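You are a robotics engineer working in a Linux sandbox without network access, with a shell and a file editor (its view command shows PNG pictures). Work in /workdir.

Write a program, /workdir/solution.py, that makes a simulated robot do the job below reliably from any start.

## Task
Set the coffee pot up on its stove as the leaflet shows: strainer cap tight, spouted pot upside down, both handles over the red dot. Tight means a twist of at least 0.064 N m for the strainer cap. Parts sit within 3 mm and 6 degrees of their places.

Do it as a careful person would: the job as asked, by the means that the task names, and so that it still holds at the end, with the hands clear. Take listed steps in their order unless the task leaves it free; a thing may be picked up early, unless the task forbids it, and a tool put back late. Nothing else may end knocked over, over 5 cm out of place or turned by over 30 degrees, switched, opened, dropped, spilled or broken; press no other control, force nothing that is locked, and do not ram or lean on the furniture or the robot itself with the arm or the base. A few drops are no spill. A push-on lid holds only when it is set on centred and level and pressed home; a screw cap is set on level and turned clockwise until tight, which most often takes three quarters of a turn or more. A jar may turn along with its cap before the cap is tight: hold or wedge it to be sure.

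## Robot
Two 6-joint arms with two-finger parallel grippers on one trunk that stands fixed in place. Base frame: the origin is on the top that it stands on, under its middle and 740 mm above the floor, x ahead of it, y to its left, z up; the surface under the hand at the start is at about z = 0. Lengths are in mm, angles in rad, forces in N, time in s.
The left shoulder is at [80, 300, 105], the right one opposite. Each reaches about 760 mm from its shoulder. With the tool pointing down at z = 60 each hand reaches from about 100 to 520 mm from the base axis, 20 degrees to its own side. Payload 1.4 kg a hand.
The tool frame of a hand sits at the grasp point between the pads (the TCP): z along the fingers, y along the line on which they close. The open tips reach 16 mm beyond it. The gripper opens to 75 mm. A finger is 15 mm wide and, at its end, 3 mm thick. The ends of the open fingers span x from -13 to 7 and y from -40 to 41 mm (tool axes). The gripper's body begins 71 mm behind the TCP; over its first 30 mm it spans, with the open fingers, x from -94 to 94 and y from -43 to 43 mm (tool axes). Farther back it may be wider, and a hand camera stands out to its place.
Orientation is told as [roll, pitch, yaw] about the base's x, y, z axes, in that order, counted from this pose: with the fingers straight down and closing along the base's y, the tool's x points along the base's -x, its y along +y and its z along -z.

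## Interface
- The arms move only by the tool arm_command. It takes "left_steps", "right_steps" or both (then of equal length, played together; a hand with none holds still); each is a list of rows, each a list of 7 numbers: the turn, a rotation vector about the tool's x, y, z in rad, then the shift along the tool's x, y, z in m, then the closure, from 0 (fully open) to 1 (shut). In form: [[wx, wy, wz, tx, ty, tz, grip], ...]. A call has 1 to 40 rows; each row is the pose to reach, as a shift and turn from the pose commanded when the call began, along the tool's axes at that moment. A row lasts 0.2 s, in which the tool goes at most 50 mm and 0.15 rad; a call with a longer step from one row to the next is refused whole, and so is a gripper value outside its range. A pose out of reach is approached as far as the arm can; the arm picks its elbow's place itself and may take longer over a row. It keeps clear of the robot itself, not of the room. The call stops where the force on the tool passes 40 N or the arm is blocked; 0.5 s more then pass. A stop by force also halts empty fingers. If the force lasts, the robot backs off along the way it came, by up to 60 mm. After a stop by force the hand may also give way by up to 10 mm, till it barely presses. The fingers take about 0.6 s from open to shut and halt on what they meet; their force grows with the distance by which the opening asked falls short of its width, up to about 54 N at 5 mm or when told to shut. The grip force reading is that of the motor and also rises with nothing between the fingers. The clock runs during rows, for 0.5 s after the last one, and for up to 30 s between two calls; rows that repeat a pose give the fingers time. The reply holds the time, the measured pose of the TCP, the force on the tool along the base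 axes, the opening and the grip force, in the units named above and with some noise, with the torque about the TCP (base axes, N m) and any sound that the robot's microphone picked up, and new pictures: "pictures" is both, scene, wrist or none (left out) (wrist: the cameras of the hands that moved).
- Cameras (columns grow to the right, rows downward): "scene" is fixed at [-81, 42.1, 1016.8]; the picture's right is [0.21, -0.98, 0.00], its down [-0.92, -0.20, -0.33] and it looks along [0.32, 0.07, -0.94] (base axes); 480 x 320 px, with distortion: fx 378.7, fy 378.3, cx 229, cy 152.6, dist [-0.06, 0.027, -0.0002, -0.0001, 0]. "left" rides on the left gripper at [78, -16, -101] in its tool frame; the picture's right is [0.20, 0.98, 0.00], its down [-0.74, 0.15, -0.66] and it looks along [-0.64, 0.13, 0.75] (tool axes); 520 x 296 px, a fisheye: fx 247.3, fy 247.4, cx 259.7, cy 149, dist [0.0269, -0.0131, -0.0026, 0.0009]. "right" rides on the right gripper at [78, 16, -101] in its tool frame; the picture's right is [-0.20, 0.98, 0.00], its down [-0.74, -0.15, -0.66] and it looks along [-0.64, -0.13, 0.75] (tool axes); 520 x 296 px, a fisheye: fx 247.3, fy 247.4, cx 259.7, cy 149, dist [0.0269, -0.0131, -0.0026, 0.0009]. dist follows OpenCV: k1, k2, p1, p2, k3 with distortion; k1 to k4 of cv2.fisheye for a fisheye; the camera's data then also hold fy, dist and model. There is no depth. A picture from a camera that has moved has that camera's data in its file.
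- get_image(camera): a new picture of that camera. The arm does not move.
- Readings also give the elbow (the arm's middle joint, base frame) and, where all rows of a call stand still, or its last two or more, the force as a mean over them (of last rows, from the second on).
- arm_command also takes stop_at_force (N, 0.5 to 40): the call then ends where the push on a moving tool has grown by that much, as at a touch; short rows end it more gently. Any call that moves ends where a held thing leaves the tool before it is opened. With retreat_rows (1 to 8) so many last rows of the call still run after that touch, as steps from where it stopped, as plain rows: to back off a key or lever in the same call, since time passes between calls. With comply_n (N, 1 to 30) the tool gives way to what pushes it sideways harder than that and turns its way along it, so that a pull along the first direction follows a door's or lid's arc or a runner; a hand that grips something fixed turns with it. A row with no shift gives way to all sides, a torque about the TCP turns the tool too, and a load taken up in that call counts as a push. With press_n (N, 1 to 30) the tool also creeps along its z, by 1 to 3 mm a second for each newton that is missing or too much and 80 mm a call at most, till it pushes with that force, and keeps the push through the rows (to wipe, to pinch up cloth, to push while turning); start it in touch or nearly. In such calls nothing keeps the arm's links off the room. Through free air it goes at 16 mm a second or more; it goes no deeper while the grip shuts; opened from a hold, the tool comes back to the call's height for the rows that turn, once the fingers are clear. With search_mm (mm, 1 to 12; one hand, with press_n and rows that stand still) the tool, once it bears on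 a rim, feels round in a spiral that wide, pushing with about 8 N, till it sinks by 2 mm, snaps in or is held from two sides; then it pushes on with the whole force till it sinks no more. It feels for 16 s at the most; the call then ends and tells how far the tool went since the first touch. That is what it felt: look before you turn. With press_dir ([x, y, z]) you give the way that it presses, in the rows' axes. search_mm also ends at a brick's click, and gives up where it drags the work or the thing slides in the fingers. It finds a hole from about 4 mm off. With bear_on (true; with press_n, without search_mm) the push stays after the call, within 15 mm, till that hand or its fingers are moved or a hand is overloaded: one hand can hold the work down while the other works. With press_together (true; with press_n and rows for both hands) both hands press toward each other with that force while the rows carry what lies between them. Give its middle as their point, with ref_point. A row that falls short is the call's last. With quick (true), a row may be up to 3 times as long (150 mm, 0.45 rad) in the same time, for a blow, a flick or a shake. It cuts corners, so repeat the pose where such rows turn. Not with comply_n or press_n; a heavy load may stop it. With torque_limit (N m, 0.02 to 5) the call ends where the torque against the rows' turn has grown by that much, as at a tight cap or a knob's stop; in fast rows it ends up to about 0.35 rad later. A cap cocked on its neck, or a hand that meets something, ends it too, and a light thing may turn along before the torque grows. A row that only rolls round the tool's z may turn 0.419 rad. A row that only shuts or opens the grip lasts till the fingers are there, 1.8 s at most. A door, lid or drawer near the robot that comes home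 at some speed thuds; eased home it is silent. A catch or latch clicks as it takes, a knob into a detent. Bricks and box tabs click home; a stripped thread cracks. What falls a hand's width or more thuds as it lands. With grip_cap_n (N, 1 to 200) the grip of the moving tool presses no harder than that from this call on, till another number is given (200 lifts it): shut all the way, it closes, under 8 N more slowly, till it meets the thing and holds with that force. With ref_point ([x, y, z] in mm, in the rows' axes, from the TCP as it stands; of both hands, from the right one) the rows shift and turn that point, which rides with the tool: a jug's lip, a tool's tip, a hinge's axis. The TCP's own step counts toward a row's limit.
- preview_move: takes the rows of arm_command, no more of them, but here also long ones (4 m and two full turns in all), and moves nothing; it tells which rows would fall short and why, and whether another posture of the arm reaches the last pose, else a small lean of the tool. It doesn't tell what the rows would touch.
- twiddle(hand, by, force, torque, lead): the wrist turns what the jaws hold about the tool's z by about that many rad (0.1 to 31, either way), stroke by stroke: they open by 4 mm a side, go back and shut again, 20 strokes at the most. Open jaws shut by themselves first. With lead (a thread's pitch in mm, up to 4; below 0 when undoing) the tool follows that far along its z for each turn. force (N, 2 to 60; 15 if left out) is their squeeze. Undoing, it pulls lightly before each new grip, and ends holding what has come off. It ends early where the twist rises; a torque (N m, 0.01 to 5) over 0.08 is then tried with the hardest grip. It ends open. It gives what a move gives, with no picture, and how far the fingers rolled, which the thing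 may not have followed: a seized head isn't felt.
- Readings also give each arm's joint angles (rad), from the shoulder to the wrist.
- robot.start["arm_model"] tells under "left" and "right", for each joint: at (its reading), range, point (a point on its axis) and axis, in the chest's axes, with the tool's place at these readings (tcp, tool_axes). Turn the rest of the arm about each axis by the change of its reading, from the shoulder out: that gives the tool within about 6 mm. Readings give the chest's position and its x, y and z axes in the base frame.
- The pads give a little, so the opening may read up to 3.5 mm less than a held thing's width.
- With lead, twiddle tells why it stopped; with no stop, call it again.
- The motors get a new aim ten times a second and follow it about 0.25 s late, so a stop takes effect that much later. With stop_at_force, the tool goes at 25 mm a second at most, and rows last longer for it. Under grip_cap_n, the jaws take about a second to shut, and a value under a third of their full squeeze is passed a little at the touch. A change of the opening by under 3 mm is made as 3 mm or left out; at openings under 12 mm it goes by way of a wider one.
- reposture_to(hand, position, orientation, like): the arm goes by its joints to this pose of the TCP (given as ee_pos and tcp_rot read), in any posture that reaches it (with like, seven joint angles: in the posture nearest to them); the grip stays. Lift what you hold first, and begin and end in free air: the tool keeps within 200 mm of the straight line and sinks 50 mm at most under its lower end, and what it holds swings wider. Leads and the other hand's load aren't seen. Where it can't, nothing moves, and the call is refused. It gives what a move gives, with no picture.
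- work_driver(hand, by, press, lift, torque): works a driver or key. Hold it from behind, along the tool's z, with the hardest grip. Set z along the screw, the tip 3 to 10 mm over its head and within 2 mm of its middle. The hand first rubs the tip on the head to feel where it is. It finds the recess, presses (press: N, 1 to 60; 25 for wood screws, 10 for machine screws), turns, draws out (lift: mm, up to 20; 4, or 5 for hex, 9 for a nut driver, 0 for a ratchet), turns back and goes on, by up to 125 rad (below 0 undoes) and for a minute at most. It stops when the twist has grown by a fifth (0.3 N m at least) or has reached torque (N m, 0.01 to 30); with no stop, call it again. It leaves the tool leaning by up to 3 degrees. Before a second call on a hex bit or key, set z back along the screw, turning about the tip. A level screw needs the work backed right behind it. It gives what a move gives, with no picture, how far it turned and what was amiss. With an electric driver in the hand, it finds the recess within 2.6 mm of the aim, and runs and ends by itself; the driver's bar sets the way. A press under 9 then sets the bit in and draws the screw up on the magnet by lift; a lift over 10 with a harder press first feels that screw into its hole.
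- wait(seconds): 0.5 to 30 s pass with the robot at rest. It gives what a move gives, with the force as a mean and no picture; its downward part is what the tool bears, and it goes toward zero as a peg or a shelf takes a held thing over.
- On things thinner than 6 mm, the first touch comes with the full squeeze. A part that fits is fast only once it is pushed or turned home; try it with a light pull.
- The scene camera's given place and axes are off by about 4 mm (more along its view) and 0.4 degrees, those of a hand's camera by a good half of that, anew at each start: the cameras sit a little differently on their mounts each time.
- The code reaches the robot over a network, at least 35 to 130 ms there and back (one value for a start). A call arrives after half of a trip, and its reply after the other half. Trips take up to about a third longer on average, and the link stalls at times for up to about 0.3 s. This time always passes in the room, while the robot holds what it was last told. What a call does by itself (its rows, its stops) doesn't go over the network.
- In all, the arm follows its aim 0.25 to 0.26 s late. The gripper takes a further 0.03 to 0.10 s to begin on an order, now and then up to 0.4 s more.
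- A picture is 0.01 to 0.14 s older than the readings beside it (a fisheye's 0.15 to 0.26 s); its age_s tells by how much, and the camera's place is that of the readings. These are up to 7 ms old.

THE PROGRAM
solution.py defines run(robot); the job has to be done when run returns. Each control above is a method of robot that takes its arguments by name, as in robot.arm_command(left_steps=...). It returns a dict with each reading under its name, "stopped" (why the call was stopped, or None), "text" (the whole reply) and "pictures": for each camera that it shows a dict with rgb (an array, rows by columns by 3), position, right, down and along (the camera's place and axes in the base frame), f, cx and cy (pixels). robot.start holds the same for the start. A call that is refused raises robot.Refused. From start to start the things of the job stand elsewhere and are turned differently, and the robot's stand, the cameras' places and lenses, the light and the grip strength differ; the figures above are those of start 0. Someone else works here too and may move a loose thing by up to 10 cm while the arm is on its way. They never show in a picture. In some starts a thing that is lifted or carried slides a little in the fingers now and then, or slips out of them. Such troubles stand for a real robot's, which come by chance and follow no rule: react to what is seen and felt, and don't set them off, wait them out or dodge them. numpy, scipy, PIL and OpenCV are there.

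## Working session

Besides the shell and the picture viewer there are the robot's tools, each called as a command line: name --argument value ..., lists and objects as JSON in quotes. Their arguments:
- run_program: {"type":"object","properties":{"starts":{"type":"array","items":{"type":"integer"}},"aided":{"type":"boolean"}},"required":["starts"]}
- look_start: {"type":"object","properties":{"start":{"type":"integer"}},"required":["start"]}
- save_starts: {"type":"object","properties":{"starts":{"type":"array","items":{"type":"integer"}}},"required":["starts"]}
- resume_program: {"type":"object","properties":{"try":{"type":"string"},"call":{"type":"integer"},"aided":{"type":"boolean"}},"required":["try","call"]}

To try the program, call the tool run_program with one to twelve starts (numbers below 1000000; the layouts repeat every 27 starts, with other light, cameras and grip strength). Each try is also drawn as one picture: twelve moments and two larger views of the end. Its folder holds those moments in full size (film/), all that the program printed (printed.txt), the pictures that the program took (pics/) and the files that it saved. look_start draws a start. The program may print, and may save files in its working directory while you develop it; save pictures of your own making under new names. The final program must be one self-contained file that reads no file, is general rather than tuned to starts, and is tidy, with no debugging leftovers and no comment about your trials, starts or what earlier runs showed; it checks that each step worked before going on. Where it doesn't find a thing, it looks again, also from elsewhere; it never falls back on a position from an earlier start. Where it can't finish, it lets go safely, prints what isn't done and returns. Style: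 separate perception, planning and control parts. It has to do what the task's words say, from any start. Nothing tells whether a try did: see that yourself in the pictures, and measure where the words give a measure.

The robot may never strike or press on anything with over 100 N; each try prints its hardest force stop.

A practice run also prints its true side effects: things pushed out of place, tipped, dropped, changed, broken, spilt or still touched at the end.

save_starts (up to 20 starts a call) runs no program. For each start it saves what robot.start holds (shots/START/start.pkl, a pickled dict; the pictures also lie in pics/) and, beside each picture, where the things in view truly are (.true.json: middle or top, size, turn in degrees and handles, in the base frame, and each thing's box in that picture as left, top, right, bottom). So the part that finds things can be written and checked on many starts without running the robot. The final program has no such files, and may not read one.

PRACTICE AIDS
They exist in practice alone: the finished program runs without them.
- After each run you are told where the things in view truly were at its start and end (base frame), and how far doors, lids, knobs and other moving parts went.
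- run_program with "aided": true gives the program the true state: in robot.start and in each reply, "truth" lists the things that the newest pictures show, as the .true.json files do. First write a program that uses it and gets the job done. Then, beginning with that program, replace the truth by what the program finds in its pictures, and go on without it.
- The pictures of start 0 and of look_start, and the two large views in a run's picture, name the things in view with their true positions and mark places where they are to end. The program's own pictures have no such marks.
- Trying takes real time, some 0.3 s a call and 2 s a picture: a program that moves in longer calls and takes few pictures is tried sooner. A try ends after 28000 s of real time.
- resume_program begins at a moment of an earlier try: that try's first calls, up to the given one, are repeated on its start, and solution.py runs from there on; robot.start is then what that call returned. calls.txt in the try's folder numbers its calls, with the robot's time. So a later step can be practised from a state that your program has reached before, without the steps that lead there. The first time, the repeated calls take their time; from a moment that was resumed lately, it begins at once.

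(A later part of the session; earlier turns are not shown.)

```bash
cd /workdir && cat src/1_geometry.py src/2_models.py
```

```text
"""Sets a flip coffee pot up on its spirit stove.

The order is the leaflet's: burner into the ring, boiler onto the posts, basket into the
boiler, strainer cap screwed tight, spouted pot upside down on top, handles over the dot.

Parts of the file: geometry, models, perception, planning, control, the job.
Lengths are in mm, angles in rad, forces in N. Poses are 4 x 4 matrices.
"""
import itertools
from collections import namedtuple
from functools import partial
from math import acos, asin, atan2, cos, hypot, pi, radians, sin

import cv2
import numpy as np
from scipy.ndimage import gaussian_filter1d
from scipy.spatial.transform import Rotation


class Trouble(Exception):
    """A step could not be done."""


class Missing(Trouble):
    """A thing is not seen where it should be."""

    def __init__(self, name):
        super().__init__(f"the {name} is not where it was")
        self.name = name


# ======================================================================================
# Geometry
# ======================================================================================

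def rot_x(a):
    return np.array([[1, 0, 0], [0, cos(a), -sin(a)], [0, sin(a), cos(a)]])


def rot_y(a):
    return np.array([[cos(a), 0, sin(a)], [0, 1, 0], [-sin(a), 0, cos(a)]])


def rot_z(a):
    return np.array([[cos(a), -sin(a), 0], [sin(a), cos(a), 0], [0, 0, 1]])


def pose(position=(0, 0, 0), rotation=None):
    matrix = np.eye(4)
    matrix[:3, 3] = position
    if rotation is not None:
        matrix[:3, :3] = rotation
    return matrix


def upright(x=0.0, y=0.0, z=0.0, yaw=0.0):
    return pose((x, y, z), rot_z(yaw))


def raised(matrix, height):
    return pose((0, 0, height)) @ matrix


def inverse(matrix):
    return pose(-matrix[:3, :3].T @ matrix[:3, 3], matrix[:3, :3].T)


def carry(matrix, points):
    return np.asarray(points, float) @ matrix[:3, :3].T + matrix[:3, 3]


def from_twist(twist):
    """The pose of a shift and a rotation vector."""
    return pose(twist[:3], cv2.Rodrigues(np.array(twist[3:], float))[0])


def to_twist(matrix):
    return np.concatenate([matrix[:3, 3], cv2.Rodrigues(matrix[:3, :3].copy())[0].ravel()])


def adjoint(matrix):
    """Takes small twists from a frame to the frame that it is given in."""
    result = np.kron(np.eye(2), matrix[:3, :3])
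    result[:3, 3:] = np.cross(matrix[:3, 3], matrix[:3, :3].T).T
    return result


def yaw_of(matrix):
    return atan2(matrix[1, 0] - matrix[0, 1], matrix[0, 0] + matrix[1, 1])


def tilt_of(matrix):
    return acos(min(1.0, matrix[2, 2]))


def wrap(angle):
    return (angle + pi) % (2 * pi) - pi


def norm(vectors):
    return np.linalg.norm(vectors, axis=-1)


def unit(vectors):
    return vectors / (norm(vectors)[..., None] + 1e-12)


def ring(radius, z, count, x=0.0):
    angles = np.arange(count) * 2 * pi / count
    return np.column_stack([x + radius * np.cos(angles), radius * np.sin(angles), np.full(count, z)])


def lattice(xs, ys, zs):
    return np.array(list(itertools.product(xs, ys, zs)), float)


class Solid:
    """A box, or an upright cylinder, with its middle and half sizes."""

    def __init__(self, frame, half, is_round):
        self.frame, self.half, self.is_round = frame, np.array(half, float), is_round

    def placed(self, frame):
        return Solid(frame @ self.frame, self.half, self.is_round)

    def local(self, points):
        return (points - self.frame[:3, 3]) @ self.frame[:3, :3]

    def hides(self, points, eye, grow):
        """Which points the solid, grown on all sides, hides from the eye."""
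        start = self.local(points)
        way = self.local(eye) - start + 1e-9
        half = self.half + grow
        low, high = (-half - start) / way, (half - start) / way
        enter, leave = np.minimum(low, high).max(-1), np.maximum(low, high).min(-1)
        if self.is_round:
            a = (way[:, :2] ** 2).sum(1)
            b = (way[:, :2] * start[:, :2]).sum(1)
            root = np.sqrt(np.maximum(b * b - a * ((start[:, :2] ** 2).sum(1) - half[0] ** 2), 0))
            enter, leave = np.maximum(enter, (-b - root) / a), np.minimum(leave, (-b + root) / a)
        return (enter < leave) & (leave > 0) & (enter < 1)

    def outline(self):
        """Points along the edges."""
        x, y, z = self.half
        if self.is_round:
            return carry(self.frame, np.vstack([ring(x, h, 12) for h in (-z, 0, z)]))
        return carry(self.frame, lattice((-x, 0, x), (-y, y), (-z, z)))


class SolidSet:
    """Many solids, for quick distances."""

    def __init__(self, solids):
        self.frames = np.array([solid.frame for solid in solids])
        self.halves = np.array([solid.half for solid in solids])
        self.is_round = np.array([solid.is_round for solid in solids])

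    def distances(self, points):
        """From each solid (rows) to each point (columns); below zero inside."""
        local = np.abs((points - self.frames[:, None, :3, 3]) @ self.frames[:, :3, :3])
        local[self.is_round, :, 0] = norm(local[self.is_round, :, :2])
        local[self.is_round, :, 1] = 0
        beyond = local - self.halves[:, None]
        return norm(np.maximum(beyond, 0)) + np.minimum(beyond.max(-1), 0)


def cylinder(radius, bottom, top):
    return Solid(pose((0, 0, (bottom + top) / 2)), (radius, radius, (top - bottom) / 2), True)


def box(low, high):
    low, high = np.array(low, float), np.array(high, float)
    return Solid(pose((low + high) / 2), (high - low) / 2, False)


# ======================================================================================
# Models: the robot
# ======================================================================================

HANDS = ("left", "right")
MIRROR = {"left": -1, "right": 1}
FOOT = {"left": np.array([60.0, 300.0, 0.0]), "right": np.array([60.0, -300.0, 0.0])}
SHOULDER_OUT, SHOULDER_UP, UPPER_ARM, WRIST_DROP = 20.0, 105.0, 264.0, 74.0
FOREARM, ELBOW_CRANK = hypot(245, 60), atan2(60, 245)
WRIST_IN_TOOL = np.array([-44.0, 0.0, -166.3])
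MOVING_JOINTS = [0, 1, 3, 4, 5, 6]
JOINT_LOW = np.array([-2.583, -1.535, 0.035, -1.535, 0.035, -2.059])
JOINT_HIGH = np.array([3.019, 2.059, 3.054, 1.535, 3.106, 2.059])
DOWN = np.diag([-1.0, 1.0, -1.0])
FULL_OPENING = 75.0
CAMERA_IN_TOOL = {
    hand: pose((78.2, 16.1 * m, -99.8), rot_z(m * 0.2049) @ rot_y(-0.7163) @ rot_z(pi / 2))
    for hand, m in MIRROR.items()}

# A finger from its end back: z, the x of its two edges, and its thickness (tool axes).
FINGER_PROFILE = np.array([[15.5, -4, 6.5, 3], [0, -19, 8, 6], [-20, -38, 9, 10],
                           [-40, -62, 10, 19], [-58, -98, 10, 27], [-80, -98, 10, 27]])


def arm_chain(hand, q):
    """The tool's pose, and a point on each joint's axis with the axes."""
    m = MIRROR[hand]
    swing = rot_z(m * q[0])
    out, side, up = swing.T
    shoulder = FOOT[hand] + SHOULDER_OUT * out + SHOULDER_UP * up
    elbow = shoulder + UPPER_ARM * (sin(q[1]) * out + cos(q[1]) * up)
    slope = q[1] + q[2] - ELBOW_CRANK
    knuckle = elbow + FOREARM * (sin(slope) * out + cos(slope) * up)
    pitched = swing @ rot_y(q[1] + q[2] + q[3] - pi)
    wrist = knuckle - WRIST_DROP * pitched[:, 2]
    turned = pitched @ rot_x(-m * (q[4] - pi / 2)) @ rot_z(-m * q[5])
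    tool = pose(wrist - turned @ DOWN @ WRIST_IN_TOOL, turned @ DOWN)
    points = np.array([FOOT[hand], shoulder, elbow, knuckle, wrist, wrist])
    axes = np.array([m * up, side, side, side, -m * pitched[:, 0], -m * turned[:, 2]])
    return tool, points, axes


def tool_pose(hand, q):
    return arm_chain(hand, q)[0]


def jacobian(hand, q):
    tool, points, axes = arm_chain(hand, q)
    return np.vstack([np.cross(axes, tool[:3, 3] - points).T, axes.T])


def joints_for(hand, tool):
    """The joint angles, elbow up, for a pose of the tool; None beyond the arm's length."""
    m = MIRROR[hand]
    x, y, z = carry(tool, WRIST_IN_TOOL) - FOOT[hand]
    swing = atan2(y, x)
    rest = rot_z(-swing) @ tool[:3, :3] @ DOWN
    pitch = atan2(rest[0, 2], rest[2, 2])
    out = hypot(x, y) - SHOULDER_OUT + WRIST_DROP * sin(pitch)
    up = z - SHOULDER_UP + WRIST_DROP * cos(pitch)
    cosine = (out ** 2 + up ** 2 - UPPER_ARM ** 2 - FOREARM ** 2) / (2 * UPPER_ARM * FOREARM)
    if abs(cosine) > 0.985:
        return None
    bend = acos(cosine)
    lift = atan2(out, up) - atan2(FOREARM * sin(bend), UPPER_ARM + FOREARM * cosine)
    elbow = bend + ELBOW_CRANK
    return np.array([m * swing, lift, elbow, pitch + pi - lift - elbow,
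                     pi / 2 + m * asin(rest[1, 2]), -m * atan2(rest[1, 0], rest[1, 1])])


def finger_balls(opening):
    """Balls (x, y, z, radius) that fill both fingers, in the tool frame."""
    balls = []
    for z in (14, 10, 5, 0, -6, -12, -20, -29, -40, -55, -70):
        back, front, thick = (np.interp(-z, -FINGER_PROFILE[:, 0], FINGER_PROFILE[:, k])
                              for k in (1, 2, 3))
        radius = thick / 2
        for x in np.linspace(back + radius, front - radius, 3 if z > -10 else 5):
            balls += [(x, side * (opening / 2 + radius), z, radius) for side in (-1, 1)]
    return np.array(balls)


def palm_balls(hand):
    """Balls round the gripper's body and its camera, in the tool frame."""
    y = CAMERA_IN_TOOL[hand][1, 3]
    return np.array([(x, side, -96, 27) for x in (-12, -45, -78) for side in (-30, 0, 30)]
                    + [(-44, 0, -135, 36), (15, y / 2, -122, 14), (45, y, -122, 14), (84, y, -109, 24)])


def link_balls(points, axes, m):
    """Balls along the upper arm (the first six), the forearm and the wrist."""
    _, shoulder, elbow, knuckle, wrist, _ = points
    crank = elbow + 0.18 * (knuckle - elbow) + 40 * np.cross(unit(knuckle - elbow), axes[1])
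    centres = np.vstack([np.linspace(shoulder, elbow, 6), elbow, np.linspace(crank, knuckle, 6),
                         wrist, wrist - m * 55 * axes[4]])
    return np.column_stack([centres, [44] * 6 + [54, 46, 38, 36, 36, 38, 46, 38, 40]])


def arm_balls(hand, q, fingers, tool=None):
    """Balls round a whole arm: 15 for its links, then the hand's."""
    read_tool, points, axes = arm_chain(hand, q)
    balls = np.vstack([palm_balls(hand), fingers])
    balls[:, :3] = carry(read_tool if tool is None else tool, balls[:, :3])
    return np.vstack([link_balls(points, axes, MIRROR[hand]), balls])


MAST = [cylinder(52, 0, 40), cylinder(36, 0, 130), box((-180, -60, 590), (-90, 60, 730)),
        cylinder(20, 0, 520).placed(pose((0, 0, 100), rot_y(-0.335)))]
ARM_STANDS = [solid.placed(pose(FOOT[hand])) for hand in HANDS
              for solid in (box((-38, -102, 0), (38, 102, 20)), cylinder(50, 0, 110))]


# ======================================================================================
# Models: the things
# ======================================================================================
# A thing's frame lies on its axis at its foot; x points to the handle or to the red dot.

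BRIGHTNESS, WARMTH, REDNESS, BLUE = range(4)

# An outline to fit: points with their outward directions and tangents, the picture channel
# it shows in, the sign of the step outward (0 for a dark line), from which side it can be used,
# and how far it seems shifted toward the eye, as the edge of a rounded, mirroring rim does.
Edge = namedtuple("Edge", "points outward tangent channel sign side drift")

# solids: its shape. edges: for the exact fit. patches: (material, points) for the search.
Thing = namedtuple("Thing", "height has_yaw solids edges patches")


def round_edge(radius, z, channel, sign, side="all", drift=0.0, x=0.0, count=48):
    outward = ring(1, 0, count)
    return Edge(ring(radius, z, count, x), outward, np.cross((0, 0, 1), outward), channel, sign, side, drift)


def straight_edge(start, end, outward, channel, sign, side="all", count=20):
    points = np.linspace(start, end, count + 2)[1:-1]
    return Edge(points, np.tile(outward, (count, 1)), np.tile(unit(points[1] - points[0]), (count, 1)),
                channel, sign, side, 0.0)


def board_edges(z, side):
    corners = [(-54.6, -52.1, z), (98.4, -52.1, z), (98.4, 52.1, z), (-54.6, 52.1, z)]
    outward = [(0, -1, 0), (1, 0, 0), (0, 1, 0), (-1, 0, 0)]
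    return [straight_edge(corners[k], corners[(k + 1) % 4], outward[k], BRIGHTNESS, 1, side)
            for k in range(4)]


def can(handle_z, rims, extra=()):
    """The boiler and the pot: a metal can with a black handle."""
    handle = [straight_edge((47, 0, handle_z), (86, 0, handle_z), (0, 7.0 * side, 0),
                            BRIGHTNESS, 1, "rod", 12) for side in (-1, 1)]
    return Thing(
        60, True,
        [cylinder(28, 0, 60), cylinder(7, 28, 88).placed(pose((0, 0, handle_z), rot_y(pi / 2))), *extra],
        rims + handle,
        [("metal", np.vstack([ring(21, 60, 10), ring(9, 60, 4)])),
         ("wood", ring(39, 60, 14)[1:]),
         ("black", lattice((52, 62, 72, 82), [0], [handle_z])),
         ("wood", np.vstack([lattice((60, 80), (-17, 17), [handle_z]), (100, 0, handle_z)]))])


THINGS = {
    "stove": Thing(
        67, True,
        [box((-55, -52, 0), (98, 52, 14))]
        + [box((27, -2, 14), (39, 2, 67)).placed(upright(yaw=pi / 4 + k * pi / 2)) for k in range(4)],
        board_edges(14, "far") + board_edges(2.0, "near")
        + [round_edge(27.2, 21.3, BRIGHTNESS, -1, "far"), round_edge(23.95, 21.4, BRIGHTNESS, 1, "near"),
           round_edge(7.05, 15.2, REDNESS, -1, x=80.7, count=20)],
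        [("brown", np.vstack([lattice((-46, 0, 44, 66, 90), (-43, 43), [14]),
                              lattice((-46, 44, 60), (-12, 12), [14])])),
         ("red", ring(2, 14, 3, 80.7)),
         ("wood", np.vstack([lattice((-40, 0, 40, 80), (-68, 68), [7]),
                             lattice((-71, 114), (-30, 30), [7])]))]),
    "burner": Thing(
        24, False, [cylinder(22, 0, 17), cylinder(17, 0, 24)],
        [round_edge(10.95, 24.7, WARMTH, 1, drift=1.5, count=32), round_edge(21.75, 0.4, WARMTH, -1, "foot")],
        [("metal", ring(4, 24, 4)), ("brass", ring(18, 21, 10)), ("wood", ring(38, 14, 10))]),
    "boiler": can(43.7, [round_edge(27.9, 59.9, WARMTH, 1, drift=0.55, count=64)]),
    "basket": Thing(
        68, False, [cylinder(26, 0, 50), cylinder(28, 49, 53), cylinder(23.5, 50, 68)],
        [round_edge(21.05, 68.7, BRIGHTNESS, 1, drift=1.3), round_edge(28.1, 52.6, WARMTH, 1, "near"),
         round_edge(24.45, 58.5, BRIGHTNESS, 0, "near"), round_edge(25.05, 0.5, WARMTH, -1, "foot")],
        [("brown", np.vstack([ring(14, 66, 8), ring(5, 66, 3)])), ("thin metal", ring(24.5, 64, 12)),
         ("wood", ring(43, 58, 12))]),
    "cap": Thing(
        13, False, [cylinder(25.4, 0, 12.5)],
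        [round_edge(25.1, 13.2, WARMTH, 1, drift=4.0, count=64), round_edge(25.4, 0, WARMTH, -1, "foot"),
         round_edge(3.8, 13.7, BRIGHTNESS, 0, "close", drift=1.9, count=12),
         round_edge(11.9, 13.7, BRIGHTNESS, 0, "close", drift=1.9, count=32)],
        [("bright metal", ring(21, 13, 10)), ("metal", ring(10, 13, 6)), ("wood", ring(33, 12, 12))]),
    "pot": can(15.4, [round_edge(28.0, 59.7, WARMTH, 1, drift=3.3, count=64),
                    round_edge(27.7, -1.5, WARMTH, -1, "foot")],
               [box((-59, -5, 14), (-28, 5, 56))]),
}

# The leaflet leans back from its foot at y = -96; the wall is behind it.
LEAFLET_FACE = pose((0, -96, 0), rot_x(radians(60)))
LEAFLET_SOLIDS = [box((-212, 0, -12), (212, 308, 0)).placed(LEAFLET_FACE),
                  box((-212, -20, 0), (212, 98, 130)), box((-212, 50, 0), (212, 98, 265))]
WALL, WALL_BEHIND_LEAFLET = box((-450, 0, 0), (450, 300, 900)), 115
LEAFLET_PATCHES = [
    ("bright metal", carry(LEAFLET_FACE, np.vstack([lattice(range(-190, 200, 38), [12], [0]),
                                                    lattice((-196, 196), (30, 130, 170, 280), [0]),
                                                    lattice((-100, 2, 100), (50, 110, 200), [0])]))),
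    ("brown", carry(LEAFLET_FACE, [(-140, 190, 0), (-160, 194, 0), (65, 45, 0), (180, 52, 0),
                                   (125, 50, 0), (175, 90, 0), (125, 92, 0)])),
    ("wood", np.vstack([lattice(range(-200, 201, 50), [-112], [0]), lattice((-232, 232), [-90], [0])]))]

# How a part goes on: what carries it, its seat above that thing's foot, its play there, and the
# heights above the seat at which it first meets that thing and from which it finds its own way.
# How it is held: its width, the height of the finger ends above its foot, how far behind them its
# axis passes, and the best lean of the hand.
Part = namedtuple("Part", "base seat play entry guided width tip_height depth lean")
PARTS = {
    "burner": Part("stove", 16, 1.2, 51, 4.0, 44, 12.5, 2, 0.38),
    "boiler": Part("stove", 56, 1.2, 11, 2.5, 56, 32, 10, 0.1),
    "basket": Part("boiler", 10, 0.5, 50, 3.0, 48, 57, 5, 0.1),
    "cap": Part("basket", 64.2, 0.3, 4, 2.0, 51, 3.5, 5, 0.0),
    "pot": Part("basket", 53, 0.8, 18, 3.0, 56, 30, 10, 0.1),
}
THREAD_PITCH, THREAD_LENGTH = 3.0, 6.0
```

```bash
cd /workdir && cat src/3_perception.py src/4_tracking.py
```

```text
# ======================================================================================
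# Perception: pictures
# ======================================================================================

def ramp(values, start, end):
    return np.clip((values - start) / (end - start), 0, 1)


def sample(image, pixels, outside=0.0):
    pixels = np.asarray(pixels, np.float32)
    rows = pixels.reshape(len(pixels), -1, 2)
    return cv2.remap(image, rows[..., 0], rows[..., 1], cv2.INTER_LINEAR,
                     borderValue=outside).reshape(pixels.shape[:-1])


class Picture:
    """A picture with its lens, balanced on the colour of the table."""

    def __init__(self, data, usual_wood=None):
        axes = np.array([data["right"], data["down"], data["along"]], float).T
        self.pose = pose(data["position"], Rotation.from_matrix(axes).as_matrix())
        self.focal = np.array([data["f"], data.get("fy", data["f"])])
        self.centre = np.array([data["cx"], data["cy"]])
        self.distortion = np.array(data.get("dist", np.zeros(5)), float)
        self.is_fisheye = data.get("model") == "fisheye"
        rgb = np.asarray(data["rgb"], np.float32) + 4
        self.wood = self.table_colour(rgb, usual_wood)
        self.balanced = rgb / self.wood
        red, green, blue = np.moveaxis(self.balanced * np.float32([165, 135, 95]), -1, 0)
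        self.channels = [(red + 2 * green + blue) / 4, red - blue, red - green, blue.copy()]
        self.usable = np.ones(rgb.shape[:2], np.float32)
        if self.is_fisheye:
            rows, columns = np.indices(rgb.shape[:2])
            self.usable[np.hypot(columns - self.centre[0], rows - self.centre[1]) > 250] = 0

    @staticmethod
    def table_colour(rgb, usual):
        red, green, blue = np.moveaxis(rgb, -1, 0)
        tint, hue = (red - blue) / (red + blue), (green - blue) / np.maximum(red - blue, 1)
        wood = (tint > 0.13) & (tint < 0.45) & (hue > 0.48) & (hue < 0.9) & (green > 70)
        if wood.mean() < 0.05:
            return np.float32([169, 139, 99]) if usual is None else usual
        return np.median(rgb[wood], axis=0)

    def pixels(self, points):
        """Where points, given in the camera's frame, show; far outside where they cannot."""
        x, y, z = np.moveaxis(points, -1, 0)
        k = self.distortion
        if self.is_fisheye:
            radius = np.hypot(x, y) + 1e-9
            angle = np.arctan2(radius, z)
            square = angle ** 2
            scale = angle * (1 + square * (k[0] + square * (k[1] + square * (k[2] + square * k[3])))) / radius
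            flat, is_seen = np.stack([x * scale, y * scale], -1), angle < 1.4
        else:
            x, y = x / np.maximum(z, 1), y / np.maximum(z, 1)
            square = x * x + y * y
            scale = 1 + square * (k[0] + square * (k[1] + square * k[4]))
            flat = np.stack([x * scale + 2 * k[2] * x * y + k[3] * (square + 2 * x * x),
                             y * scale + 2 * k[3] * x * y + k[2] * (square + 2 * y * y)], -1)
            is_seen = square < 2.2
        return np.where(is_seen[..., None], flat * self.focal + self.centre, -999.0)

    def project(self, points):
        return self.pixels(carry(inverse(self.pose), points))

    def mask_hull(self, points, grow=0):
        """Marks the hull of points, given in the camera's frame, as of no use."""
        pixels = self.pixels(points)
        pixels = pixels[pixels[:, 0] > -900]
        if len(pixels) > 2:
            hull = cv2.convexHull(np.round(pixels).astype(np.int32))
            cv2.fillConvexPoly(self.usable, hull, 0)
            if grow:
                cv2.polylines(self.usable, [hull], True, 0, 2 * grow)

    def mask_balls(self, balls):
        for *centre, radius in balls:
            centre = carry(inverse(self.pose), centre)
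            if centre[2] > 1.5 * radius:
                self.mask_hull(centre + ring(radius, 0, 10))

    def mask_solids(self, solids):
        for solid in solids:
            self.mask_hull(carry(inverse(self.pose), solid.outline()))

    def mask_fingers(self, tool_in_camera, opening):
        for side, k in itertools.product((-1, 1), range(len(FINGER_PROFILE) - 1)):
            corners = [(x, side * (opening / 2 + y), z) for z, back, front, thick in FINGER_PROFILE[k:k + 2]
                       for x in (back, front) for y in (0, thick)]
            self.mask_hull(carry(tool_in_camera, corners), grow=4)
        self.mask_hull(carry(tool_in_camera, lattice((-98, 10), range(-70, 71, 20), (-66, -90))))

    def materials(self):
        """For each material, from -1 to 1 how well a pixel agrees with it; 0 where hidden."""
        red, green, blue = np.moveaxis(np.log(cv2.GaussianBlur(self.balanced, (0, 0), 0.5)), -1, 0)
        light, cold = green, blue - red
        reddish = red - green + 0.35 * cold
        metal = ramp(cold, 0.2, 0.4)
        brown = ramp(reddish, 0.02, 0.06) * ramp(light, -0.1, -0.35) * ramp(cold, 0.48, 0.36)
        black = ramp(light, -0.35, -0.75)
        brass = ramp(cold, -0.05, -0.28) * ramp(reddish, 0.1, 0.03)
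        chances = {
            "metal": metal, "thin metal": ramp(cold, 0.04, 0.2), "bright metal": metal * ramp(light, -0.55, -0.25),
            "brown": brown, "black": black, "brass": brass, "red": ramp(reddish, 0.12, 0.24),
            "wood": ramp(cold, 0.32, 0.14) * (1 - black) * ramp(reddish, 0.09, 0.05) * (1 - 0.5 * brass)}
        return {name: ((2 * chance - 1) * self.usable).astype(np.float32)
                for name, chance in chances.items()}


# ======================================================================================
# Perception: finding things by their colours
# ======================================================================================

Find = namedtuple("Find", "score x y yaw")


def find(picture, materials, patches, area, step, turns, strictness=0.5, count=1):
    """The best places on the table, within (x0, y0, x1, y1), for a set of coloured patches."""
    margin = int(max(norm(points[:, :2]).max() for _, points in patches) / step) + 2
    xs, ys = np.arange(area[0], area[2], step), np.arange(area[1], area[3], step)
    grid = np.stack(np.meshgrid(area[0] + step * np.arange(-margin, len(xs) + margin),
                                area[1] + step * np.arange(-margin, len(ys) + margin), [0.0],
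                                indexing="ij"), -1)[:, :, 0]
    layers = {(material, z): sample(materials[material], picture.project(grid + (0, 0, z)))
              for material, points in patches for z in set(points[:, 2])}
    best, best_yaw = np.full((len(xs), len(ys)), -1.0), np.zeros((len(xs), len(ys)))
    for yaw in np.arange(turns) * 2 * pi / turns:
        agreements = []
        for material, points in patches:
            cells = np.round(carry(upright(yaw=yaw), points) / step).astype(int) + margin
            agreements.append(sum(layers[material, z][i:i + len(xs), j:j + len(ys)]
                                  for (i, j, _), z in zip(cells, points[:, 2])) / len(points))
        score = (1 - strictness) * np.mean(agreements, 0) + strictness * np.min(agreements, 0)
        best_yaw[score > best] = yaw
        best = np.maximum(best, score)
    best = cv2.GaussianBlur(best, (0, 0), 0.7)
    finds = []
    for _ in range(count):
        i, j = np.unravel_index(best.argmax(), best.shape)
        finds.append(Find(float(best[i, j]), xs[i], ys[j], best_yaw[i, j]))
        best[np.hypot(*np.meshgrid(xs - xs[i], ys - ys[j], indexing="ij")) < 45] = -1
    return finds


# ======================================================================================
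# Perception: fitting a thing's edges in a close picture
# ======================================================================================

# pose: the thing in the camera's frame. information, pull: the normal equations of a twist
# from that pose. support: the share of the edges that was found. surprise: the squared
# distance from the guess, in standard deviations.
Fit = namedtuple("Fit", "pose information pull support count surprise")

# These edges show only against some backgrounds or from close by, so they count for no support.
FAINT = ("foot", "close")


class Outline:
    """The points on a thing's edges that can be seen from an eye, in the thing's frame."""

    def __init__(self, edges, eye, is_on_table):
        parts = []
        for group, edge in enumerate(edges):
            points, outward = edge.points, edge.outward
            if edge.side == "rod":
                outward = unit(np.cross(edge.tangent, eye - points)) * outward.sum(1)[:, None]
                points = points + outward
            view = unit(eye - points)
            facing = (view * unit(outward)).sum(1)
            is_seen = {"far": facing < -0.02, "near": facing > 0.05, "foot": (facing > 0.05) & (not is_on_table),
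                       "close": norm(eye - points) < 170}.get(edge.side, facing < 2)
            is_seen &= (view[:, 2] > 0.1) | (edge.side == "rod")
            labels = np.tile([group, edge.channel, edge.sign, edge.side in FAINT], (len(points), 1))
            points = points + edge.drift * facing[:, None] * outward
            parts.append(np.hstack([points, outward, edge.tangent, labels])[is_seen])
        self.rows = np.vstack(parts)

    def keep(self, which):
        self.rows = self.rows[which]

    @property
    def points(self):
        return self.rows[:, :3]

    @property
    def groups(self):
        return self.rows[:, 9].astype(int)

    @property
    def is_faint(self):
        return self.rows[:, 12] > 0

    def is_grey_on_grey(self, picture, pixels, normals):
        """Which points of a metal rim have no warm colour on either side, and so cannot show."""
        sides = [sample(picture.channels[WARMTH], pixels + offset * normals) for offset in (-3, 3)]
        return (self.rows[:, 10] == WARMTH) & (np.maximum(*sides) < 28)

    def trace(self, picture, in_camera):
        """The points' pixels, their normals, and how a twist moves them along these."""
        points = carry(in_camera, self.points)
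        pixels = picture.pixels(points)
        slopes = np.stack([picture.pixels(points + 0.1 * axis) - pixels for axis in in_camera[:3, :3].T], -1) * 10
        along = unit(np.einsum("nij,nj->ni", slopes, self.rows[:, 6:9]))
        normals = along[:, ::-1] * (1, -1)
        normals *= np.sign(np.einsum("ni,nij,nj->n", normals, slopes, self.rows[:, 3:6]))[:, None]
        shifts = np.einsum("ni,nij->nj", normals, slopes)
        return pixels, normals, np.hstack([shifts, np.cross(self.points, shifts)])

    def steps(self, picture, pixels, normals, reach):
        """Offsets along the normals, and at each the step in the picture that the edge should make."""
        offsets = np.arange(-reach - 3, reach + 3.1, 0.5)
        spots = (pixels[:, None, None] + offsets[:, None, None] * normals[:, None, None]
                 + np.array([[-1], [0], [1]]) * (normals[:, ::-1] * (1, -1))[:, None, None])
        profiles = np.zeros(spots.shape[:2])
        for channel in set(self.rows[:, 10]):
            which = self.rows[:, 10] == channel
            profiles[which] = sample(picture.channels[int(channel)], spots[which]).mean(-1)
        signs = self.rows[:, 11:12]
        steps = np.where(signs == 0, 6 * gaussian_filter1d(profiles, 1.8, axis=1, order=2),
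                         2 * signs * gaussian_filter1d(profiles, 1.4, axis=1, order=1))
        return offsets[6:-6], (steps * (sample(picture.usable, spots[:, :, 1]) > 0.99))[:, 6:-6]


def best_twist(offsets, steps, slopes, spread):
    """Searches, by ever closer random draws, for the twist that lays the most points on edges."""
    random = np.random.default_rng(0)
    merit = np.clip(steps / 9, 0, 1)
    root = np.linalg.cholesky(spread + 1e-10 * np.eye(6))
    slopes = slopes @ root
    draws = np.vstack([np.zeros(6), 1.3 * random.normal(size=(2500, 6))])
    for blur in (3, 2, 1.5, 1, 0.5):
        cells = np.round((slopes @ draws.T - offsets[0]) * 2).astype(int).clip(-1, len(offsets))
        table = np.pad(gaussian_filter1d(merit, blur, axis=1), ((0, 0), (0, 1)))
        scores = np.take_along_axis(table, cells, 1).sum(0) - 0.25 * (draws ** 2).sum(1)
        best = draws[np.argsort(-scores)[:25]]
        jitter = random.multivariate_normal(np.zeros(6), 0.4 * np.cov(best.T) + 1e-4 * np.eye(6), 500)
        draws = np.vstack([best, np.repeat(best, 20, 0) + jitter])
    return root @ draws[0]


def nearest_edges(offsets, steps):
    """For each point the offset of the best step near it, and whether there is one."""
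    rows = np.arange(len(steps))
    inner = steps[:, 1:-1]
    is_peak = (inner >= steps[:, :-2]) & (inner > steps[:, 2:]) & (inner > 3.5)
    peak = np.argmax(is_peak * inner * np.exp(-0.5 * (offsets[1:-1] / 1.2) ** 2), 1)
    before, top, after = (steps[rows, peak + k] for k in range(3))
    fine = 0.25 * (before - after) / np.minimum(before - 2 * top + after, -1e-6)
    return np.where(is_peak[rows, peak], offsets[peak + 1] + fine, 9.0), is_peak[rows, peak]


def fit_edges(picture, outline, guess, spread):
    """Fits an outline, from a guess of its pose in the camera with a covariance."""
    pixels, normals, slopes = outline.trace(picture, guess)
    doubt = np.sqrt(np.einsum("ni,ij,nj->n", slopes, spread, slopes).max())
    fitted = guess
    if doubt > 0.5:
        reach = int(min(3.5 * doubt + 2, 20))
        fitted = guess @ from_twist(best_twist(*outline.steps(picture, pixels, normals, reach), slopes, spread))
    biases = np.eye(outline.groups.max() + 1)[outline.groups]
    for tolerance in (1.5, 1.0, 0.6, 0.45, 0.45):
        pixels, normals, slopes = outline.trace(picture, fitted)
        misses, is_found = nearest_edges(*outline.steps(picture, pixels, normals, 3))
        weights = is_found / (1 + (misses / tolerance) ** 2) / 0.6 ** 2
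        columns = np.hstack([slopes, 0.2 * biases, 0.1 * normals])
        normal = (columns.T * weights) @ np.column_stack([columns, misses])
        side = np.linalg.solve(normal[6:, 6:-1] + np.eye(len(normal) - 6), normal[6:])
        reduced = normal[:6] - normal[:6, 6:-1] @ side
        information, pull = reduced[:, :6], reduced[:, -1]
        moved = to_twist(inverse(guess) @ fitted)
        twist = np.linalg.solve(np.eye(6) + spread @ information, spread @ pull - moved)
        fitted, pull = fitted @ from_twist(twist), pull - information @ twist
    moved = to_twist(inverse(guess) @ fitted)
    surprise = moved @ np.linalg.solve(spread + 1e-10 * np.eye(6), moved)
    is_shown = (sample(picture.usable, pixels) > 0.99) & ~outline.is_faint
    is_met = is_shown & (np.abs(misses) < 0.8)
    is_due = is_met | (is_shown & ~outline.is_grey_on_grey(picture, pixels, normals))
    support = is_met.sum() / max(is_due.sum(), 0.45 * is_shown.sum(), 10)
    return Fit(fitted, information, pull, support, int(is_shown.sum()), surprise)


# ======================================================================================
# Perception: the estimate of where everything truly is
# ======================================================================================

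def spread_of(across, up, tilt, yaw):
    return np.array([across, across, up, tilt, tilt, yaw])


JOINT_PLAY = np.array([0.002, 0.002, 0.002, 0.004, 0.004, 0.004])
ARM_ERRORS = {
    "base": spread_of(15, 6, 0.015, 0.012), "camera": np.array([2, 2, 2, 0.004, 0.004, 0.004]),
    "offset": np.array([0.03, 0.03, 0.03, 0.05, 0.05, 0.05]), "play": JOINT_PLAY,
    "gain": np.full(6, 0.003), "sag": np.array([0, 0.004, 0.004, 0.01, 0.01, 0.01])}


def gravity_torques(tool, points, axes):
    """Roughly what the arm's own weight puts on each joint, in N m."""
    centres = np.array([(points[1] + points[2]) / 2, (points[2] + points[3]) / 2, points[3], points[4],
                        0.6 * points[5] + 0.4 * tool[:3, 3]])
    weights = np.array([0.01, 0.009, 0.004, 0.004, 0.008])
    beyond = np.triu(np.ones((6, 5)), -1) * weights
    levers = beyond @ centres - beyond.sum(1)[:, None] * points
    return levers[:, 0] * axes[:, 1] - levers[:, 1] * axes[:, 0]


class World:
    """A Kalman filter over the arms' errors and the things' poses.

    Each thing is kept in the frame of its parent: the table (None), a hand or another thing.
    """

    def __init__(self):
        names = [(hand, kind) for hand in HANDS for kind in ARM_ERRORS] + list(THINGS)
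        self.slot = {name: slice(6 * k, 6 * k + 6) for k, name in enumerate(names)}
        self.covariance = np.zeros((6 * len(names), 6 * len(names)))
        self.joints, self.parent, self.value = {}, {}, {}
        for hand, kind in names[:-len(THINGS)]:
            self.value[hand, kind] = np.zeros(6)
            self.loosen((hand, kind), ARM_ERRORS[kind])
        for hand in HANDS:
            self.parent[hand, "base"], self.value[hand, "base"] = None, pose(FOOT[hand])
            self.parent[hand, "camera"], self.value[hand, "camera"] = hand, CAMERA_IN_TOOL[hand]
        for hand in HANDS:
            # Straight ahead of its foot an arm reads its position within a few millimetres.
            ahead = pose(FOOT[hand] + (300, 0, 90), DOWN)
            self.joints[hand] = joints_for(hand, ahead)
            self.correct(hand, None, ahead, np.diag([1, 1, 1, 0, 0, 0]) / 3 ** 2)

    # --- reading the estimate

    def things(self):
        return [name for name in THINGS if name in self.parent]

    def held_by(self, hand):
        return next((name for name in self.things() if self.parent[name] == hand), None)

    def with_riders(self, name):
        """A thing and all that it carries."""
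        return [name] + [rider for other in self.things() if self.parent[other] == name
                         for rider in self.with_riders(other)]

    def joint_terms(self, hand, q):
        return {"offset": 1.0, "play": 1.0, "gain": q - (0, 0.3, 1.3, 1.2, pi / 2, 0),
                "sag": gravity_torques(*arm_chain(hand, q))}

    def joint_error(self, hand, q):
        return sum(term * self.value[hand, kind] for kind, term in self.joint_terms(hand, q).items())

    def tool_at(self, hand, q):
        """The true pose of the tool at these joint readings."""
        return self.value[hand, "base"] @ pose(-FOOT[hand]) @ tool_pose(hand, q + self.joint_error(hand, q))

    def joints_at(self, hand, tool):
        """The joint readings at which the tool truly has this pose; None beyond reach."""
        true = joints_for(hand, pose(FOOT[hand]) @ inverse(self.value[hand, "base"]) @ tool)
        if true is None:
            return None
        return true - self.joint_error(hand, true - self.value[hand, "offset"])

    def pose_of(self, name):
        if name is None:
            return np.eye(4)
        if name in HANDS:
            return self.tool_at(name, self.joints[name])
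        return self.pose_of(self.parent[name]) @ self.value[name]

    def slopes_of(self, name):
        """How the errors of the estimate twist a frame, in its own axes."""
        if name is None:
            return np.zeros((6, len(self.covariance)))
        if name in HANDS:
            q = self.joints[name]
            true = q + self.joint_error(name, q)
            tool = tool_pose(name, true)
            slopes = adjoint(inverse(tool) @ pose(FOOT[name])) @ self.slopes_of((name, "base"))
            by_joint = np.kron(np.eye(2), tool[:3, :3].T) @ jacobian(name, true)
            for kind, term in self.joint_terms(name, q).items():
                slopes[:, self.slot[name, kind]] = by_joint * term
            return slopes
        slopes = adjoint(inverse(self.value[name])) @ self.slopes_of(self.parent[name])
        slopes[:, self.slot[name]] += np.eye(6)
        return slopes

    def relative(self, name, seen_from):
        """The pose of one frame in another, with its slopes."""
        between = inverse(self.pose_of(seen_from)) @ self.pose_of(name)
        return between, self.slopes_of(name) - adjoint(inverse(between)) @ self.slopes_of(seen_from)

    def doubt(self, name, seen_from):
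        slopes = self.relative(name, seen_from)[1]
        return slopes @ self.covariance @ slopes.T

    # --- changing it

    def loosen(self, name, spread):
        self.covariance[self.slot[name], self.slot[name]] += np.diag(np.square(spread))

    def put(self, name, parent, local, spread):
        """Forgets what was known of a thing's pose and starts anew."""
        self.parent[name], self.value[name] = parent, local
        self.covariance[self.slot[name]] = self.covariance[:, self.slot[name]] = 0
        self.loosen(name, spread)

    def hand_over(self, name, parent):
        """From now on the thing moves with another parent."""
        local, slopes = self.relative(name, parent)
        change = np.eye(len(self.covariance))
        change[self.slot[name]] = slopes
        self.covariance = change @ self.covariance @ change.T
        self.parent[name], self.value[name] = parent, local

    def rest(self, name, height, play):
        """Takes in that a part stands level on its parent, at a height and about on its axis."""
        seated = upright(z=height, yaw=yaw_of(self.value[name]))
        self.correct(name, self.parent[name], seated, np.diag(spread_of(play, 0.25, 0.003, np.inf) ** -2))

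    def move_joints(self, hand, q):
        """Takes in new readings. The play in a joint is renewed as it turns."""
        kept = np.exp(-np.abs(q - self.joints[hand]) / 0.15)
        slot = self.slot[hand, "play"]
        self.joints[hand] = q
        self.value[hand, "play"] = self.value[hand, "play"] * kept
        self.covariance[slot] *= kept[:, None]
        self.covariance[:, slot] *= kept
        self.loosen((hand, "play"), JOINT_PLAY * np.sqrt(1 - kept ** 2))

    def correct(self, name, seen_from, measured, information, pull=np.zeros(6)):
        """Takes in a measurement of one frame's pose in another."""
        total = np.zeros(len(self.covariance))
        for _ in range(3):
            between, slopes = self.relative(name, seen_from)
            miss = to_twist(inverse(between) @ measured) + slopes @ total
            shared = self.covariance @ slopes.T
            gain = shared @ np.linalg.inv(np.eye(6) + information @ slopes @ shared)
            change = gain @ (information @ miss + pull) - total
            total += change
            for key, value in self.value.items():
                step = change[self.slot[key]]
                self.value[key] = value @ from_twist(step) if value.ndim == 2 else value + step
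        self.covariance -= gain @ information @ shared.T
        self.covariance = (self.covariance + self.covariance.T) / 2
```

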